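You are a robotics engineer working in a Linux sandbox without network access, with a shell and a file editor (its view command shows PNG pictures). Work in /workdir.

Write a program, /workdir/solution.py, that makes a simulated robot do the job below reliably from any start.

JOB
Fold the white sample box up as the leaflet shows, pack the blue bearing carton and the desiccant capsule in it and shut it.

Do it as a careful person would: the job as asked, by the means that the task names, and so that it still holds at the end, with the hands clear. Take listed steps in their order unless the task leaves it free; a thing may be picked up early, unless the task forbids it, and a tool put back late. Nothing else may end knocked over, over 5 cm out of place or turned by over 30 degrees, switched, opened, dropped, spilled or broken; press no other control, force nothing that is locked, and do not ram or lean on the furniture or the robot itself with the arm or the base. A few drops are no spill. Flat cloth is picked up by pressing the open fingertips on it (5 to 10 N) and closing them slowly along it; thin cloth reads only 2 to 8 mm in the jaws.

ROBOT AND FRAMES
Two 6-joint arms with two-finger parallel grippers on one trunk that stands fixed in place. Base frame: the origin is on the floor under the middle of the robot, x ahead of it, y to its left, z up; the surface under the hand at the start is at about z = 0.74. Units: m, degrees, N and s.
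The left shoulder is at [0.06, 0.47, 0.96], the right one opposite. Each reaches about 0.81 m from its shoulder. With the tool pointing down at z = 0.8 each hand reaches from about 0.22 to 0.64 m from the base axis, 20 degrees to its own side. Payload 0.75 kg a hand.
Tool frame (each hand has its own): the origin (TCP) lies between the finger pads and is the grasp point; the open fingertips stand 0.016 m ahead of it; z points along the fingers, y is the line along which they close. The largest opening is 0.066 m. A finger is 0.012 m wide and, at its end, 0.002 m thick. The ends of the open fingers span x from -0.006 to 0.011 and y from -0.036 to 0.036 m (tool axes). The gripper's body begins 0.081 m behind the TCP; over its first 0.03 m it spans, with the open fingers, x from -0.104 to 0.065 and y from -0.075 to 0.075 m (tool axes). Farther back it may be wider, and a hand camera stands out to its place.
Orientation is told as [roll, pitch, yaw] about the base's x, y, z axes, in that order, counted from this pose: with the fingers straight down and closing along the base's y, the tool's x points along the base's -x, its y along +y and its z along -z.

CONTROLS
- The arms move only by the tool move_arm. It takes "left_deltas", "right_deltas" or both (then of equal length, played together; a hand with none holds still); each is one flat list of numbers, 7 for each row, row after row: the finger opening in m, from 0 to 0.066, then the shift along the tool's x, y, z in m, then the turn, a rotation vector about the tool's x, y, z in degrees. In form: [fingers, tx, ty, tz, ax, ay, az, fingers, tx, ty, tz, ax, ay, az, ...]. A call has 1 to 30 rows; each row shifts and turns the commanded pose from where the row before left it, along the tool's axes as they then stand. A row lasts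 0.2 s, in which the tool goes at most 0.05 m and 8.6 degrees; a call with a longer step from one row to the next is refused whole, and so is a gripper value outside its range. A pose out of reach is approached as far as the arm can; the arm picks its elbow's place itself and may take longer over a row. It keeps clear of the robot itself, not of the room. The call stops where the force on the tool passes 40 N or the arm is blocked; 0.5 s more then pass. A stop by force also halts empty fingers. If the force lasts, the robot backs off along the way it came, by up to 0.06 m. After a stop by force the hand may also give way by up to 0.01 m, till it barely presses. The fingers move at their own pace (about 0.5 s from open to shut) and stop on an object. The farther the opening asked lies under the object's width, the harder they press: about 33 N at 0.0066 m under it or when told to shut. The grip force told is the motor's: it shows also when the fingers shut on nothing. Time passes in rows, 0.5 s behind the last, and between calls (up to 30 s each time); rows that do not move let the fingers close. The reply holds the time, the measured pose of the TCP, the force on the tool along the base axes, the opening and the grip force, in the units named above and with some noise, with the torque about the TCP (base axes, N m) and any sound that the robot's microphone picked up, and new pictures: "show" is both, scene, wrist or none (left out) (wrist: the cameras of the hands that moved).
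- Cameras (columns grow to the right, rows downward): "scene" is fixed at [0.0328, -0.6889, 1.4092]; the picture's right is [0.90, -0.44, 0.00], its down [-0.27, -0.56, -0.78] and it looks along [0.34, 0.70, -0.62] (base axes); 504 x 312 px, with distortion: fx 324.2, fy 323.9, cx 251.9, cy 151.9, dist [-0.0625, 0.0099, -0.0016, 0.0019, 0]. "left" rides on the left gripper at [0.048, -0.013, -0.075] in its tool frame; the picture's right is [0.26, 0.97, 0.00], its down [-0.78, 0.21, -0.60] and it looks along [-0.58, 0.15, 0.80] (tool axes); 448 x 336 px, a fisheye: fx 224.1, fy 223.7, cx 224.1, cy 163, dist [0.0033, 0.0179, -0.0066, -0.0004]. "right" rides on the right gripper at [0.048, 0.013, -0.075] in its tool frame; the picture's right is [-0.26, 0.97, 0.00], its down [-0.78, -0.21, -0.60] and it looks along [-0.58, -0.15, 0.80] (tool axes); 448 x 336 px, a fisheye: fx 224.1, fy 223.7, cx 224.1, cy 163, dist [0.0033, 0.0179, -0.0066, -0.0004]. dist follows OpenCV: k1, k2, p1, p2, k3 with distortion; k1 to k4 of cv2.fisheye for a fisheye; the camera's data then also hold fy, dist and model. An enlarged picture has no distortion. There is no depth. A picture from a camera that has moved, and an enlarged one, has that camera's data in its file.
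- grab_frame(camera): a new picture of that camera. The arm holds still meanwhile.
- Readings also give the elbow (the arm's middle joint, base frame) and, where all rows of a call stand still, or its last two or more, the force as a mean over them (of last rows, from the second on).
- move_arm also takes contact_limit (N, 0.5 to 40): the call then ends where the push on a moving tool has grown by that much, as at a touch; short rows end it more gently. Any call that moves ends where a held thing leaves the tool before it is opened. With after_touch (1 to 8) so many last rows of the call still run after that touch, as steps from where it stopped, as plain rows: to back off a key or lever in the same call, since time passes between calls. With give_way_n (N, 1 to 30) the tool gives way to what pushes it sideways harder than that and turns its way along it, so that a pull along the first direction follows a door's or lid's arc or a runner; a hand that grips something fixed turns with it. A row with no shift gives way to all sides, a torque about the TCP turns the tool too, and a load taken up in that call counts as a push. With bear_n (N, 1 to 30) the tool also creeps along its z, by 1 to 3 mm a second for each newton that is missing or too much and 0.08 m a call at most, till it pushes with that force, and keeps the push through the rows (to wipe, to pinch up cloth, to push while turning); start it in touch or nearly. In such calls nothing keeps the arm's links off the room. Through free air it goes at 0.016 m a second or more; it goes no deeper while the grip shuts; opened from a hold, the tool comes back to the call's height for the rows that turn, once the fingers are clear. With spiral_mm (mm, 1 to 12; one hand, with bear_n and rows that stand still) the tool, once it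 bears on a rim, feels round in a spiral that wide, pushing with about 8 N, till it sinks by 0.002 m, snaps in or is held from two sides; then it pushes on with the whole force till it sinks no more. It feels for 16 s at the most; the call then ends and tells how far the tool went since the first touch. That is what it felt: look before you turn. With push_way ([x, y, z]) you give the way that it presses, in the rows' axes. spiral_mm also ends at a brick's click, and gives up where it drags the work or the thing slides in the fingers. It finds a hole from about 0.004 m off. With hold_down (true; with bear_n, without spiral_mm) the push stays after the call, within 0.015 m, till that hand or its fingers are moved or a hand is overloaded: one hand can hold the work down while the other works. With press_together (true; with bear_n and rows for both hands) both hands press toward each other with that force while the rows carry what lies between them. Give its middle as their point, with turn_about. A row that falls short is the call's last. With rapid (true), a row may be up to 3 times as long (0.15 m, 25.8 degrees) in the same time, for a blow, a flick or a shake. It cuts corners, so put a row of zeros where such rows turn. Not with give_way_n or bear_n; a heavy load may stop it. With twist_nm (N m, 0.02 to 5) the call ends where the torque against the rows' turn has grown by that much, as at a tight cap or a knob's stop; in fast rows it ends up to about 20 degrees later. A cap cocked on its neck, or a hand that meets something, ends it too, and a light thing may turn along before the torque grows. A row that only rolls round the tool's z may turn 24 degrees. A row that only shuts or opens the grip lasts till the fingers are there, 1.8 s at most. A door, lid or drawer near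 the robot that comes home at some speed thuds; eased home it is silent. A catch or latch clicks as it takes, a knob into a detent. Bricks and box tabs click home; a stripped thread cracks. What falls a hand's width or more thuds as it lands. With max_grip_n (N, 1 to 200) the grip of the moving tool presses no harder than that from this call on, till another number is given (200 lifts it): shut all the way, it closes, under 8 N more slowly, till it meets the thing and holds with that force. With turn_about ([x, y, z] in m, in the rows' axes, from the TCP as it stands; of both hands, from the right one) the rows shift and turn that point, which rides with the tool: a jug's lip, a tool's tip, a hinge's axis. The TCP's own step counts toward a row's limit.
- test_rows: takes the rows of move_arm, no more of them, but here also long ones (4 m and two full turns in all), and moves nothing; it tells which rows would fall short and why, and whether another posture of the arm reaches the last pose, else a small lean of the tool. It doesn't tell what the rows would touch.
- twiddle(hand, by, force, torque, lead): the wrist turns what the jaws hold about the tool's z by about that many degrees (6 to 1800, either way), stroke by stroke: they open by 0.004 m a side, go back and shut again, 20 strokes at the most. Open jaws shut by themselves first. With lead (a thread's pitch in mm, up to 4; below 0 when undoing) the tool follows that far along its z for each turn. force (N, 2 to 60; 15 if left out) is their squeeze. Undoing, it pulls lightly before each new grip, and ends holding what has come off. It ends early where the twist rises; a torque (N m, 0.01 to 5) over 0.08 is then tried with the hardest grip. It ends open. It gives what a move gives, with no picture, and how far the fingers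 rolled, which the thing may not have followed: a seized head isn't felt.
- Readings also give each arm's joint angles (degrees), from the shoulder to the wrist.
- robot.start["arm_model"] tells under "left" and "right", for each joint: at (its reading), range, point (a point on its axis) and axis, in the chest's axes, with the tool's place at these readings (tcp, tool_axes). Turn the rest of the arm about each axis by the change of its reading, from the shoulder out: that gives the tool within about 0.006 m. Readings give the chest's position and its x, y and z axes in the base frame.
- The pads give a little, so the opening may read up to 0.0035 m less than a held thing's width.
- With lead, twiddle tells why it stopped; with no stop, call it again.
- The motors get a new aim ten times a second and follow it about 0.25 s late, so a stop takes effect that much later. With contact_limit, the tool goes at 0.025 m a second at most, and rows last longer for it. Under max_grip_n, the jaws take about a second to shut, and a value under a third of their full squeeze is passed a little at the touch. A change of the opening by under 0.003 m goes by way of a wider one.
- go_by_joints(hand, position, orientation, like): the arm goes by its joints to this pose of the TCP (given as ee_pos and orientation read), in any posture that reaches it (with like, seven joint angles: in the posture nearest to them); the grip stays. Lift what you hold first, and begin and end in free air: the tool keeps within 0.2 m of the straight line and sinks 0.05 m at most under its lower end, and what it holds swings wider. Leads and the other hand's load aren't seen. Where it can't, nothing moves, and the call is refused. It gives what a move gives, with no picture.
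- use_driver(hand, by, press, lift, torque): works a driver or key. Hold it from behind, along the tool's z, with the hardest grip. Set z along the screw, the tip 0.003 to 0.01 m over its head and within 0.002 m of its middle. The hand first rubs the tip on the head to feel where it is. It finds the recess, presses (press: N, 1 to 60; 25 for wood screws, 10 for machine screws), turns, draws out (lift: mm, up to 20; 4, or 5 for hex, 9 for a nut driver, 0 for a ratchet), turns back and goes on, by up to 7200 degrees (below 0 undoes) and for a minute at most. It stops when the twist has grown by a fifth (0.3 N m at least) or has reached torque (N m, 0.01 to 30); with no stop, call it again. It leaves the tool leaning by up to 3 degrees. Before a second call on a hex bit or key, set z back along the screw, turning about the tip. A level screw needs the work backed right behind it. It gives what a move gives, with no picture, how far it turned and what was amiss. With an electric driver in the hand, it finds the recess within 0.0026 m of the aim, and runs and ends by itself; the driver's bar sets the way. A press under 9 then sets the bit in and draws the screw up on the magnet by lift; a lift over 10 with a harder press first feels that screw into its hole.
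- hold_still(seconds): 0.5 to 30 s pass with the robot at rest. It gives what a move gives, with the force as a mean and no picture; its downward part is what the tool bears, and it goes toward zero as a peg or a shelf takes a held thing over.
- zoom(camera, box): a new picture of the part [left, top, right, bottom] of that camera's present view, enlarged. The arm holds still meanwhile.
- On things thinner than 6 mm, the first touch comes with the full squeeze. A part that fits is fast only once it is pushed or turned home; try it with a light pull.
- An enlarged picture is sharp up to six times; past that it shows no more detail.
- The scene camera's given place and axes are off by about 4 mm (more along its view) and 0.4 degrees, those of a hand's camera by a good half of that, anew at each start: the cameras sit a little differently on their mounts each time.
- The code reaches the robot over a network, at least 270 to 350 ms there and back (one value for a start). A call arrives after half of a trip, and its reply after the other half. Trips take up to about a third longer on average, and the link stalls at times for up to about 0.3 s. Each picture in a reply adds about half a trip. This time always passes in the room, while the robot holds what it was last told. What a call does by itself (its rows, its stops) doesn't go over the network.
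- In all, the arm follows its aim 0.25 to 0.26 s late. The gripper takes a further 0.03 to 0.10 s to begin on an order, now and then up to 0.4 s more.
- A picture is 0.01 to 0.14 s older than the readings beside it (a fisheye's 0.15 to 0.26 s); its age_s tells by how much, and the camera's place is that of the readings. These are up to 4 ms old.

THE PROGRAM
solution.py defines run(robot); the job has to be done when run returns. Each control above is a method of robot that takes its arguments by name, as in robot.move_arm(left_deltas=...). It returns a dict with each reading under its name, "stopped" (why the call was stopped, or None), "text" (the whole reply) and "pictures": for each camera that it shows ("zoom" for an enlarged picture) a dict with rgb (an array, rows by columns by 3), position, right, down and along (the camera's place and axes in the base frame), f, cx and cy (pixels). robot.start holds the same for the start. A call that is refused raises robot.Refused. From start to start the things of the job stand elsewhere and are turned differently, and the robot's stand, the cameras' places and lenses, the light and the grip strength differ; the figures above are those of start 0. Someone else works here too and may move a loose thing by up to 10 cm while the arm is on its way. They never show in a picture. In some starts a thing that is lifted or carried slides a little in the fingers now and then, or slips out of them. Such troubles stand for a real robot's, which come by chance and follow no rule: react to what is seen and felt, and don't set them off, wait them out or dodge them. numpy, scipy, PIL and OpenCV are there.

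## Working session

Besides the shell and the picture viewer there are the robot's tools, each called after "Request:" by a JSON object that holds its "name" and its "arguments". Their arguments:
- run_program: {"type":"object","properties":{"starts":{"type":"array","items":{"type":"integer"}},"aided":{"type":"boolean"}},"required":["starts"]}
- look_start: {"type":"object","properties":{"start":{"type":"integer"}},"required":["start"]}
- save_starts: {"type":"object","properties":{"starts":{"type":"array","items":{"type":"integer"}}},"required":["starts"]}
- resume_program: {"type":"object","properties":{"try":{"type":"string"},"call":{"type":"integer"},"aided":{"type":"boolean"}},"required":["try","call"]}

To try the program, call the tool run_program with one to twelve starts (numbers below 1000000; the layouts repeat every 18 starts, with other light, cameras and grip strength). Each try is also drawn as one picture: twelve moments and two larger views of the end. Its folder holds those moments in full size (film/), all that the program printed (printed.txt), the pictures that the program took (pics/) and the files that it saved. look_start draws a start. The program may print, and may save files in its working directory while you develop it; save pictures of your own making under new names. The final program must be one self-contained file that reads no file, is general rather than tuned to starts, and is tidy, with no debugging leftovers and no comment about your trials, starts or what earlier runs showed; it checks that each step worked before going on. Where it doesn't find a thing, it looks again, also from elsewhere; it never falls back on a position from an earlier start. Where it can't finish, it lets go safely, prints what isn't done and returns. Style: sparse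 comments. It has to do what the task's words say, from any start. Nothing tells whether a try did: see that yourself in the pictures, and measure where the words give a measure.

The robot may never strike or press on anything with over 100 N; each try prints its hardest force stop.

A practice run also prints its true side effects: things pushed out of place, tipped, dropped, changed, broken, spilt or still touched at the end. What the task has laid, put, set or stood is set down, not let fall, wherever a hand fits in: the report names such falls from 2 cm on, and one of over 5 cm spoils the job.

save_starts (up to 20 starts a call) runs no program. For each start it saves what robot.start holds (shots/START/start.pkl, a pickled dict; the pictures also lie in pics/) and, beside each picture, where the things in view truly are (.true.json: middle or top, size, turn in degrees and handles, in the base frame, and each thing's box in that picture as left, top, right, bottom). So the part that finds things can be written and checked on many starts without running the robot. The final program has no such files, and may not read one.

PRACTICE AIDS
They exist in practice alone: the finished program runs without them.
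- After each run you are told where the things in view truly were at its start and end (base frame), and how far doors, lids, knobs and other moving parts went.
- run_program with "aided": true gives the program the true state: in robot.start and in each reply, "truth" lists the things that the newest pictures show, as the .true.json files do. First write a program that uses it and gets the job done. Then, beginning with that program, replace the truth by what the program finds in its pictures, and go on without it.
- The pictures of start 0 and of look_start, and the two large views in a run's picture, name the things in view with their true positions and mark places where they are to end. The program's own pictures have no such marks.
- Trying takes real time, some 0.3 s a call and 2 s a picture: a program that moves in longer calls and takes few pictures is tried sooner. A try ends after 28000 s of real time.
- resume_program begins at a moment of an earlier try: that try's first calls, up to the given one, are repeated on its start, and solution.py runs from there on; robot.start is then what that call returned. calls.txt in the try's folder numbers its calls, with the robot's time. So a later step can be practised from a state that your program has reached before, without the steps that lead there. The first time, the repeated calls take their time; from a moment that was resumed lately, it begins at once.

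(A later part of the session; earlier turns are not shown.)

```bash
cd /workdir; python3 my/brief.py 5 | cut -c1-600
```

```text
== 100_start556 survey 31 clear 44 place 94 sides 182 front_ears 211 front 244 rolled 271
   repeats: {'slide the box into place': 5, 'lift the front edge': 2, 'fold the near back ear': 4} | worst 2 mm, q>=0.34
   offset -2... 11 | offset -1... 12 | 249:U | STOP pinch_front[259 lost
   far=84 near=87 F=26 T=55 I=8 - - - - - END T=84 I=95? nW=1
== 100_start557 survey 33 clear 40 place 90 sides 160 front_ears 189 front 215 rolled 238 back_ears 253 back 277 lid 323 packed 362 shut 379
   repeats: {'slide the box into place': 4, "lift the lid's edge": 2} | worst 2 mm, q>=0.34
   offset 1.8.. 12 | 85^sight False | offset 1.0.. 11 | 100:U | STOP roll_front[226 lost
   far=84 near=85 F=26 T=47 I=14 B=23 L=11? Fl=51 fW=92? nW=92 END T=90 I=89? B=87 L=93 Fl=87 fW=91 nW=90
== 100_start508 survey 31 clear 58 place 109 sides 192 front_ears 221 front 247 rolled 271 back_ears 295 back 311 lid 346 packed 392 shut 409
   repeats: {'slide the box into place': 5, 'pack the carton': 2} | worst 2 mm, q>=0.36
   offset -1... 11 | offset -2... 12 | 119:U | STOP roll_front[258 lost | STOP carry[354 lost
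   far=84 near=85 F=26 T=56 I=16 B=21 L=12? Fl=52 fW=93? nW=89 END T=90 I=89 B=87 L=93 Fl=87 fW=92 nW=89
== 100_start537 survey 36 clear 49 place 110 sides 199 front_ears 228 front 254 rolled 281 back_ears 305 back 321 lid 363 packed 394 shut 411
   repeats: {'slide the box into place': 6, 'crease the near side': 2, 'fold the near wing in': 2} | worst 3 mm, q>=0.34
   offset -1... 12 | offset -0... 12 | 170:fFE:10 | 259:U | STOP roll_front[268 lost
   far=85 near=87 F=26 T=52 I=18 B=18 L=9 Fl=54 fW=91? nW=93 END T=90 I=89 B=88 L=94 Fl=86 fW=91 nW=93
== 100_start513 survey 33 clear 46 place 96 sides 210 front_ears 239 front 272 rolled 294 back_ears 309 back 325 lid 421 packed 452 shut 469
   repeats: {'slide the box into place': 9, 'crease the near side': 2, 'lift the front edge': 2, 'fold the far wing in': 4} | worst 1 mm, q>=0.33
   offset -5... 12 | 91^sight False | offset -5... 11 | STOP flatten_wing[335 lost | STOP flatten_wing[375 lost
   far=84 near=85 F=26 T=53 I=8 B=22 L=12? Fl=52 fW=92? nW=93 END T=86 I=93? B=87 L=93 Fl=87 fW=91 nW=92
```

```bash
cd /workdir; ls; wc -l src/*.py
```

```text
build.py
my
pics
runs
shots
solution.py
src
start0
  110 src/10_kin.py
  112 src/20_model.py
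  229 src/30_cam.py
   33 src/35_hand.py
  156 src/40_robot.py
  357 src/50_track.py
   95 src/55_items.py
  404 src/60_job.py
  436 src/70_plan.py
 1932 total
```

```bash
cd /workdir; cat src/60_job.py
```

```text
# ---------------------------------------------------------------- folding

SIDES = {"far": 1, "near": -1}
OWN_SIDE = {"left": 1, "right": -1}
SIDE_HINGE, SIDE_WIDTH = 76.5, 48.7
FOOT = vec(81.6, 1.4)
HOLD = 14.0


def arc(first, last, step=15.0):
    return np.linspace(first, last, int(np.ceil(abs(last - first) / step)) + 1)


def cos(a):
    return np.cos(a * DEG)


def sin(a):
    return np.sin(a * DEG)


def way(a):
    return vec(cos(a), sin(a))


class Folder:
    """The moves that fold the box."""

    def __init__(self, robot):
        self.rig = Rig(robot)
        self.box = None

    def at(self, p, R, gap=0.0, finger=None, force=(0, 0, 0)):
        """A pose in the box frame (mm). With finger, p is for the fingertip that lies toward that direction."""
        p = vec(*p)
        if finger is not None:
            p = p - R[:, 1] * np.sign(R[:, 1] @ finger) * gap / 2
        if p[2] - abs(R[2, 1]) * gap / 2 < -2:
            raise Trouble("a fingertip would be under the table")
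        return Pose(self.box.at(*p), self.box.R @ R, gap * MM, self.box.R @ vec(*force))

    def move(self, hand, path, **how):
        return self.rig.move(**how, **{hand: path})

    def go(self, hand, pose, height=90):
        """Up, across and down to a pose, with the fingertips at least that many mm over the table on the way."""
        here = self.rig.arms[hand].goal.but(force=np.zeros(3))
        near = np.linalg.norm((here.p - pose.p)[:2]) < 0.03 and np.linalg.norm(rotvec(here.R @ pose.R.T)) < 20 * DEG
        z = max(TABLE + height * MM * (not near), min(here.p[2], pose.p[2]))
        rise, over = [q.shifted(EZ * max(0, z - q.p[2])) for q in (here, pose)]
        arm = self.rig.arms[hand]
        while rise.p[2] > here.p[2] + 0.01 and not arm.reaches(rise.shifted(EZ * 0.01)):
            rise = rise.shifted(-EZ * 0.01)
        midway = rise.toward(over, 0.5).but(R=forward(hand, (arm.joints(rise) + arm.joints(over)) / 2)[1])
        self.move(hand, [here, rise, midway, over, pose], free=True)

    def stand_by(self, hand):
        s = OWN_SIDE[hand]
        self.go(hand, Pose((0.3, s * 0.27, TABLE + 0.2), aim(0), OPEN))

    def hold(self, hand, pose):
        """Comes down on the box with shut fingers and presses it on the table."""
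        touch, here = pose.but(force=np.zeros(3)), self.rig.arms[hand].goal
        if np.linalg.norm(here.p - pose.p) < 0.03:
            self.move(hand, [here.but(force=np.zeros(3)).shifted(EZ * 0.008), touch.shifted(EZ * 0.01)], step=10)
        else:
            self.go(hand, touch.shifted(EZ * 0.015))
        self.move(hand, [touch, pose], step=5)

    def drag(self, x, y, yaw, check):
        """Slides the blank with a finger of each hand pressed on it, till the one that trails has come far enough."""
        start, goal = vec(self.box.x, self.box.y, self.box.yaw), vec(x, y, yaw * DEG)
        back = -105 if self.box.x > 0.33 else -60

        def fingers(t, z=3, force=0.0):
            box = Box(*start + (goal - start) * t)
            left, right = box.at(0, 140, z), box.at(0, back, z)
            out = (left - SHOULDER["left"])[:2]
            lean = unit(out) * np.interp(np.linalg.norm(out), [0.55, 0.75], [18, 48])
            return {"left": Pose(left, aim(90, *lean), 0, -EZ * force), "right": Pose(right, aim(0, 0, 15), 0, -EZ * force)}

        for hand, pose in fingers(0, 18).items():
            self.go(hand, pose)
        check()
        self.rig.move(step=5, **{h: [fingers(0)[h], fingers(0, force=7)[h]] for h in HANDS})
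        began = {h: arm.pose.p for h, arm in self.rig.arms.items()}
        ways = {h: fingers(1)[h].p - fingers(0)[h].p for h in HANDS}
        longest = max(map(np.linalg.norm, ways.values()))
        sent = come = 0.0
        while (1 - come) * longest > 0.002 and (sent - come) * longest < 0.035:
            stages = [fingers(t, force=7) for t in np.linspace(sent, sent + 1 - come, 5)[1:]]
            self.rig.move(step=7, turn=3, rest=1, **{h: [stage[h] for stage in stages] for h in HANDS})
            sent += 1 - come
            come = min((self.rig.arms[h].pose.p - began[h]) @ way / (way @ way)
                       for h, way in ways.items() if np.linalg.norm(way) > longest / 2)
        eased = {h: arm.goal.but(p=np.r_[arm.pose.p[:2], arm.goal.p[2]]) for h, arm in self.rig.arms.items()}
        self.rig.move(step=10, **{h: [p, p.but(force=np.zeros(3)).shifted(EZ * 0.03)] for h, p in eased.items()})
        self.box.x, self.box.y, self.box.yaw = goal

    def pull(self, x, y, yaw):
        """Slides the box by its rolled front wall."""
        def pose(z, gap):
            return self.at((0, 78.2, z), aim(0), gap)

        self.go("left", pose(62, 36), height=70)
        self.move("left", [pose(22, 36), pose(22, 0)], step=12, rest=1)
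        self.box.x, self.box.y, self.box.yaw = x, y, yaw * DEG
        self.move("left", pose(23, 0), step=12, turn=3, rest=1)
        self.move("left", [pose(23, 30), pose(66, 30)], step=12)

    def beside(self, s, x, y, z, lean=6, push=0.0, lift=0.0, gap=66, away=1):
        """The right hand with its outer finger at a side wall, pushing inward and lifting."""
        return self.at((s * x, y, z), aim(-90, -s * lean, away), gap, s * EX, (-s * push, 0, lift))

    def brace(self, s, y, push=0.0):
        return self.at((-s * 22, y, 3), aim(0, 0, -40), force=(s * push, 0, -HOLD))

    def crease_side(self, side):
        """Lifts the far edge of the blank by friction, with the card behind that side's crease held down."""
        y, edge = -5, SIDE_HINGE + SIDE_WIDTH
        if side == "far":
            hinge, top, push, step = SIDE_HINGE, 40, 10, 3
            held = lambda force: self.brace(1, 25, force / 2)
        else:
            hinge, top, push, step = -SIDE_HINGE, 31, 7, 6
            held = lambda force: self.at((-106, 20, 3), aim(0, -12, -20), force=(force / 3, 0, -12))

        def pose(x, z, push=0.0, lift=0.0):
            return self.beside(1, x, y, z, push=push, lift=lift, away=np.interp(self.box.x, [0.35, 0.38], [1, 5]))

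        def on_edge(a, push):
            r = edge - hinge
            return pose(hinge + r * cos(a) - 0.6, max(0, r * sin(a) - 2), push * cos(a), 100 / r - push * sin(a))

        self.go("right", pose(edge + 6, 15), height=70)
        self.hold("left", held(0))
        self.move("right", [pose(edge + 6, 0), pose(edge + 6, 0, 0, -1.5), pose(edge, 0, 3, -1.5)], step=5)
        ramp = np.linspace(3, push, 4)
        self.rig.move(right=[pose(edge, 0, f, -3) for f in ramp], left=[held(f) for f in ramp])
        self.move("right", [on_edge(a, push) for a in arc(2, top, 7)], step=step)
        self.rig.move(right=[on_edge(a, 2) for a in arc(top, 6, 7)] + [pose(edge + 8, 22), pose(edge + 8, 40)],
                      left=held(0), step=10)
        self.move("left", held(0).but(force=np.zeros(3)).shifted(EZ * 0.025), step=5)

    def raise_side(self, side):
        """Pushes a side wall far past upright, twice: a crease keeps only about half of its bend."""
        s, y, start = SIDES[side], -5, min(self.box.angles[side], 72)

        def on_edge(a, push, clear=0.0):
            below = np.clip(SIDE_WIDTH * sin(a) - 2, 0, 7 + a / 18)
            return self.beside(s, SIDE_HINGE + SIDE_WIDTH * cos(a) - below * 0.2 + clear, y,
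                               SIDE_WIDTH * sin(a) - below, push=push * cos(a / 2), lift=push / 3)

        def on_face(a, push):
            return self.beside(s, SIDE_HINGE + 41 * cos(a) + 1.4 * sin(a), y, 1.4 + 41 * sin(a) - 1.4 * cos(a),
                               np.interp(a, [120, 160], [12, 6]), push * sin(a), push * cos(a), 30,
                               np.interp(a, [120, 150], [8, 15]))

        self.go("right", on_edge(start, 0, 8), height=70)
        self.hold("left", self.brace(s, 25))
        self.move("right", [on_edge(start, 3)] + [on_edge(a, 4) for a in arc(start + 4, 76)], step=5)
        for top, push in ((150, 8), (160, 13)):
            press = [on_face(135 + (top - 135) * t, 3 + (push - 3) * t) for t in np.linspace(0, 1, int(push * 0.7))[1:]]
            self.move("right", [on_face(a, 3) for a in arc(85, 135)] + press, step=8, rest=1)
            self.move("right", [on_face(a, 0) for a in arc(130, 65, 22)], step=12)
        self.move("right", self.beside(s, 105, y, 70, 10, gap=30))
        self.box.angles[side] = 85

    def fold_ear(self, hand, side, end):
        """Sweeps an ear round its crease, nearly onto its side wall, with the outer one of the open fingers."""
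        s, e = SIDES[side], 1 if end == "front" else -1
        a = self.box.angles[side]
        up, inward = vec(s * cos(a), 0, sin(a)), vec(-s * sin(a), 0, cos(a))

        def pose(b, clear=5.0, z=29):
            along, ahead = e * EY * cos(b) + inward * sin(b), unit((inward * cos(b) - e * EY * sin(b)) * vec(1, 1, 0))
            p = vec(s * SIDE_HINGE, e * 78.2, 1.4) + along * 39
            p = p + up * (z - p[2]) / up[2] - ahead * clear
            return self.at(p, aim(90 * e, -s * np.interp(b, [0, 130], [8, -3]), -(16 + 7 * s) if e > 0 else 22), 40, s * EX, ahead * (b > 0))

        start = min(self.box.angles[f"{side} {end} ear"], 45)
        self.go(hand, pose(start, 11 + 20 * cos(a)), height=75)
        self.move(hand, [pose(b) for b in arc(start + 10, 160)], step=8, rest=1)
        back = [pose(b).but(force=np.zeros(3)) for b in arc(135, 55, 20)]
        self.move(hand, back + [back[-1].shifted(EZ * 0.055)], step=15)
        self.box.angles[f"{side} {end} ear"] = 80

    def straighten_side(self, hand, side, y):
        s, a = SIDES[side], self.box.angles[side]

        def pose(x, push=0.0):
            return self.at((s * x, y, 32), aim(90 * np.sign(y), -s * 6, -(16 + 7 * s) * np.sign(y)), 45, s * EX, (-s * push, 0, 0))

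        clear = SIDE_HINGE + SIDE_WIDTH * cos(a) + 9
        self.go(hand, pose(clear), height=75)
        self.move(hand, [pose(81, 2)], step=8, rest=1)
        self.move(hand, [pose(clear - 6), pose(clear - 6).shifted(EZ * 0.05)], step=12)

    def prise(self, end):
        """Lifts an end of the blank by friction on its cut edge, till it stays high enough for a finger to get under."""
        hand, e, edge, r, push, top, tilt = (("left", 1, 185.9, 52, 7, 60, 0) if end == "front" else
                                             ("right", -1, 324.7, 200, 4.5, 38, 1))

        def pose(y, z, push=0.0, lift=0.0, a=0):
            return self.at((0, e * (edge + y), z), aim(0, 0, -e * (10 + a * tilt)), 66, e * EY, (0, -e * push, lift))

        self.go(hand, pose(7, 15), height=75)
        self.move(hand, [pose(7, 0), pose(7, 0, 0, -1.5), pose(0, 0, 3, -1.5)], step=5)
        lifting = [pose(r * cos(a) - r, r * sin(a) - 1.5, push * (1 - a / 105), 50 / r, a) for a in arc(top / 4, top, top / 4)]
        self.move(hand, [pose(0, 0, 4, -1 - push), pose(0, 0, push, -1 - push), pose(0, 3, push)] + lifting, step=4, turn=3)
        self.move(hand, [pose(r * cos(a) - r + out, r * sin(a), a=top) for a, out in ((top * 0.65, 5), (top * 0.55, 35))], step=8)

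    def scoop(self, e, x, y, z, force=(0, 0, 0), yaw=0):
        """An open hand laid low at one end of the box, so that its lower finger is a ramp; y counts outward."""
        return self.at((x, e * y, z), aim(yaw, 0, -54 * e), 66, e * EY, vec(*force) * (1, e, 1))

    def swung(self, e, hinge, a, r, force=0.0):
        return self.scoop(e, 0, hinge + r * cos(a), 1.4 + r * sin(a), (0, -force * sin(a), force * cos(a)))

    def raise_front(self):
        self.go("left", self.scoop(1, 0, 212, 12), height=25)
        self.move("left", [self.scoop(1, 0, y, z, (0, -f, f / 2)) for y, z, f in
                           ((205, 2, 0), (174, 2, 0), (168, 11, 1), (155, 20, 2))], step=5)
        self.move("left", [self.swung(1, 81.6, a, 60, 2) for a in arc(28, 94)], step=8)
        self.move("left", [self.swung(1, 81.6, a, r) for a, r in ((60, 62), (35, 70), (18, 125), (25, 140))], step=15)
        self.box.angles["front"] = 45

    def on(self, panel, p, gap, angles=None, yaw=0, slant=0, force=(0, 0, 0)):
        """The jaws round a panel from the lid's free end; p in mm on the flat blank, the creases at those angles."""
        R, t = self.box.copy(angles).frames()[panel]
        return Pose(t + R @ vec(*p) * MM, R @ rz(slant * DEG) @ aim(yaw, 0, 90), gap * MM, R @ vec(*force))

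    def raise_back(self):
        def held(back, lid, gap=0, y=-268, pull=0.0):
            return self.on("lid", (0, y, 0), gap, {"back": back, "lid": lid}, force=(0, -pull, 0))

        self.go("right", self.scoop(-1, 0, 350, 12), height=25)
        self.move("right", [self.scoop(-1, 0, 300, 12), self.swung(-1, 81.6, 15, 200), self.swung(-1, 81.6, 30, 187)], step=12)
        self.move("right", [held(15, 22, 30), held(15, 22)], step=12, rest=1)
        self.move("right", [held(a, np.interp(a, [15, 60], [22, 4]), pull=3) for a in arc(25, 92)], step=15, rest=1)
        self.move("right", [held(a, 4) for a in arc(80, 40)] + [held(40, 4, 45), held(40, 4, 45, -345)], step=20)
        self.box.angles.update(back=40, lid=5)

    def fold_wing(self, side):
        """Takes a wing by its corner and turns it as far as the finger on its inside allows."""
        s, wing, start = SIDES[side], side + " wing", self.box.angles[side + " wing"]
        slant = 15 + 5 * s

        def held(a, gap=0, out=0):
            return self.on(wing, (s * (100 + out * sin(slant)), -250 - out * cos(slant), 0), gap, {wing: a}, 90 + 90 * s, slant * s)

        self.go("right", held(start, 50, 45), height=200)
        self.move("right", [held(start, 50), held(start)], step=15, rest=1)
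        self.move("right", [held(a) for a in arc(start + 10, 122 + slant)], step=10, rest=1)
        self.move("right", [held(a) for a in arc(120, 65)] + [held(65, 20), held(65, 20, 45)], step=15)
        self.box.angles[wing] = 68

    def flatten_wing(self, side):
        """With one finger behind the lid, wipes the wing inward with the other and pinches it flat."""
        s, wing = SIDES[side], side + " wing"

        def pose(a, y=-250, clear=0.0, shut=False):
            behind = np.interp(a, [45, 90, 135, 180], [12, 11, 7.5, 1.4]) + clear
            x, z = vec(71.9, 0) + 29 * way(a) + behind * way(a - 90)
            gap = max(z, 4) + 2
            return self.on("lid", (s * x, y, gap / 2 - 2), 0 if shut else gap, force=(-2 * s * sin(a) * (not clear), 0, 0))

        start = self.box.angles[wing]
        self.go("right", pose(start, -295, 10).but(gap=0.05), height=150)
        self.move("right", [pose(start, clear=10).but(gap=0.05), pose(start, clear=5)], step=15)
        self.move("right", [pose(a) for a in arc(start + 10, 160)] + [pose(175, shut=True)], step=6, rest=3)
        self.move("right", [pose(a, clear=2) for a in arc(150, 70, 20)] + [pose(70, -295, 5)], step=15)
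        self.box.angles[wing] = 90

    def fold_flap(self):
        def held(a, gap=0, out=0):
            lowered = {n: self.box.angles[n] * np.interp(a, [0, 100], [1, 0.6]) for n in ("back", "lid")}
            return self.on("flap", (0, -297 - out, 0), gap, lowered | {"flap": a})

        start = self.box.angles["flap"]
        self.go("right", held(start, 50, 45), height=200)
        self.move("right", [held(start, 50), held(start)], step=15, rest=1)
        self.move("right", [held(a) for a in arc(start + 10, 115)], step=12, rest=1)
        self.move("right", [held(a) for a in arc(100, 50)] + [held(50, 30), held(50, 30, 55)], step=15)
        self.box.angles["flap"] = 55

    def crease_top(self):
        """Clamps the inner wall together with the wall's top, so that only the crease below them can take the bend."""
        def held(wall, heading, gap=0, out=0, push=0.0):
            tip = FOOT + 49.1 * way(wall) + (out - 1) * way(heading)
            return self.at((0, *tip), aim(0, 0, heading - 90), gap, force=(0, *way(heading) * -push))

        wall = self.box.angles["front"]
        heading = np.clip(wall + self.box.angles["top"] + self.box.angles["inner"] - 15, 60, 112)
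        self.go("left", held(wall, heading, 60, 72), height=90)
        self.move("left", [held(wall, heading, 60, 10)] + [held(wall, heading, gap) for gap in (50, 50, 30, 12, 0)], step=10, rest=2)
        twist = ([held(wall + (4 - wall) * t, heading + (106 - heading) * t, 0, 2 * t, 2 + 4 * t) for t in np.linspace(0, 1, 6)[1:]]
                 + [held(4, a, 0, 2, 7) for a in (110, 114, 117)])
        self.move("left", list(filter(self.rig.left.reaches, twist)), step=5, turn=4, rest=1)
        self.move("left", [held(a, 104, 0, 3) for a in (20, 35, 50)] + [held(50, 104, 24, out) for out in (3, 65)], step=12)
        self.box.angles.update(front=28, top=50, inner=min(self.box.angles["inner"], 30))

    def roll_front(self):
        """Folds the wall's top and the inner wall down with one finger while the other keeps the front wall upright."""
        def by_front(wall, gap=66, out=0):
            tip = FOOT + 36 * way(wall) + 1.4 * way(wall - 90) + out * way(34)
            return self.at((0, *(tip - gap / 2 * way(-56))), aim(0, 0, -56), gap, force=(0, -1.5 * (not out), 0))

        def jaws(heading, r, lean, wall, inward, down):
            """One fingertip on the inner wall, r mm from its crease; the other just outside the front wall."""
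            top = wall + np.interp(heading - wall, [0, 30, 65, 115, 170], [0, 12, 40, 85, 85])
            tip = FOOT + 49.1 * way(wall) + 6.7 * way(top) + r * way(heading) + 1.4 * way(heading - 90)
            outer = way(min(wall, 88) - 90)
            gap = min(66, ((FOOT - tip) @ outer + 1.4) / (way(-lean) @ outer))
            return self.at((0, *(tip + way(-lean) * gap / 2)), aim(0, 0, -lean), gap, force=(0, -inward, -down))

        under = np.clip(1.35 * self.box.angles["front"] - 24, 3, 60)
        self.go("left", by_front(under, out=65), height=75)
        self.move("left", [by_front(under, out=5)] + [by_front(a) for a in arc(under, 88)], step=10)
        # Pressed close to the two creases, the card bends at the upper one; pressed far out, at the inner one.
        self.move("left", [by_front(88, gap) for gap in (56, 46, 38)] + [jaws(165, 12, 46, 90, 1, 8), jaws(190, 12, 42, 90, 1, 9)],
                  step=3.5, turn=3)
        self.move("left", [jaws(182, 28, 30, 88, 1, 3), jaws(185, 42, 20, 88, 1, 3), jaws(203, 42, 12, 88, 1, 3),
                           jaws(222, 42, 5, 89, 0, 3), jaws(240, 43, 0, 90, 0, 3)], step=4, turn=3)

    def pinch_front(self):
        """Squeezes the inner wall home by its lower edge, then works it down till its tabs click in their slots."""
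        def pose(gap, z, down=0.0):
            return self.at((0, 83.5 - max(gap, 10) / 2, z), aim(0), gap, force=(0, 0, -down))

        for down in (3, 7, 0):
            self.move("left", [pose(29, 5, down)] * 3 + [pose(gap, 6) for gap in (24, 20, 15, 0)], step=4, rest=2)
            if self.rig.left.gap < 0.012:
                break
        else:
            self.move("left", [self.at((0, 72, z), aim(0), 66) for z in (10, 10, 10, 60)], step=10)
            self.box.angles.update(front=52, top=45, inner=45)
            raise Trouble("the inner wall does not come home")
        for down in (16, 20, 20):
            self.move("left", [pose(13, 6), pose(13, 19), pose(13, 17)] + [pose(0, 17)] * 3 + [pose(0, 17, down)] * 3
                      + [pose(7, 17, 10)] * 3, step=5)
            if self.rig.clicks >= 2:
                break
        self.move("left", [self.at((0, 78, z), aim(0), 26) for z in (10, 66)], step=15)
        self.box.angles.update(front=90, top=80, inner=100)

    def seat_tabs(self):
        def pose(z, force=0.0):
            return self.at((0, 76.5, z), aim(90), force=(0, 0, -force))

        self.go("left", pose(62), height=66)
        self.move("left", [pose(53)] + [pose(52, f) for f in arc(3, 18, 2.5)], step=4, rest=1)
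        self.move("left", [pose(52), pose(70)], step=10)
        self.box.angles.update(top=90, inner=90)

    def behind_lid(self, back, lid, u, force=(0, 0)):
        """The right hand's upper finger on the outside of the lid, u mm from its crease; the lower one behind the box."""
        tip = (FOOT + 49.1 * way(back) + u * way(back + lid) + 1.4 * way(back + lid - 90)) * (-1, 1)
        lean = min(54, np.arccos(np.clip((tip[0] + 84.5) / 62, 0, 1)) / DEG)
        return self.at((0, *(tip - 31 * way(lean))), aim(0, 0, lean), 62, force=(0, *force))

    def pushing_lid(self, back, lid, u, more=0.0):
        force = (110 / u if lid > 25 else 110 / (u + 49)) + more
        return self.behind_lid(back, lid, u, force * vec(sin(back + lid), cos(back + lid)))

    def lower_lid(self):
        back, lid = self.box.angles["back"], self.box.angles["lid"]
        self.hold("left", self.at((0, 77, 52), aim(0, 0, -40), force=(0, -1, -10)))
        self.go("right", self.behind_lid(back - 8, lid, 195), height=200)
        rising = [self.pushing_lid(back + (90 - back) * t, lid + max(22 - lid, 0) * t, u)
                  for t, u in ((0.18, 125), (0.5, 100), (0.74, 75), (1, 55))]
        self.move("right", [self.behind_lid(back - 5, lid, 140)] + rising, step=12)
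        self.move("right", [self.pushing_lid(90, a, 52) for a in arc(max(lid, 22), 42, 10)], step=5, turn=3, rest=1)
        self.box.angles.update(back=90, lid=42)

    def tuck_flap(self):
        """A fingertip on the flap's face bends it in and goes down with it, while the right hand lowers the lid."""
        def on_flap(lid, flap, clear=0.0):
            R, t = self.box.copy({"back": 90, "lid": lid, "flap": flap}).frames()["flap"]
            push = 0 if clear else np.interp(flap, [50, 110], [0.5, 3])
            return Pose(t + R @ vec(0, -310, -3.5 - clear) * MM, self.box.R @ aim(0, 0, -45), 0, R @ EZ * push)

        lean = aim(0, 0, -45)
        self.move("left", [self.at((0, 77, 54), lean), self.at((0, 105, 75), lean), self.at((0, 105, 165), lean),
                           on_flap(42, 52, 14)], step=20)
        stages = ((43, 55, 0), (46, 75, 0), (51, 92, 1), (58, 101, 2), (67, 103, 3))
        self.rig.move(left=[on_flap(lid, flap) for lid, flap, _ in stages],
                      right=[self.pushing_lid(90, lid + 1, 52, more) for lid, _, more in stages], step=4, turn=2)
        self.rig.move(left=[on_flap(74, 101), on_flap(79, 98)],
                      right=[self.pushing_lid(90, a, 52, more) for a, more in ((76, 4), (80, 3))], step=3, turn=2, rest=1)
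        self.move("left", [self.at((0, 90, 64), lean), self.at((0, 95, 100), lean)], step=6)
        self.box.angles.update(lid=88, flap=90)

    def press_lid(self):
        """One finger presses the lid down till the other meets the top of the front wall."""
        def pose(z, force=0.0):
            return self.at((0, 61, z), aim(0), 32, force=(0, 0, -force))

        self.move("left", [pose(100), pose(75, 1), pose(52, 5)], step=5, rest=2)
        here = self.rig.right.goal.but(force=np.zeros(3))
        self.move("right", [here.shifted(self.box.R @ vec(0, -0.02, 0.02)), here.shifted(self.box.R @ vec(0, -0.05, 0.08))], step=10)
        self.move("left", [pose(60), pose(110)], step=6)
```

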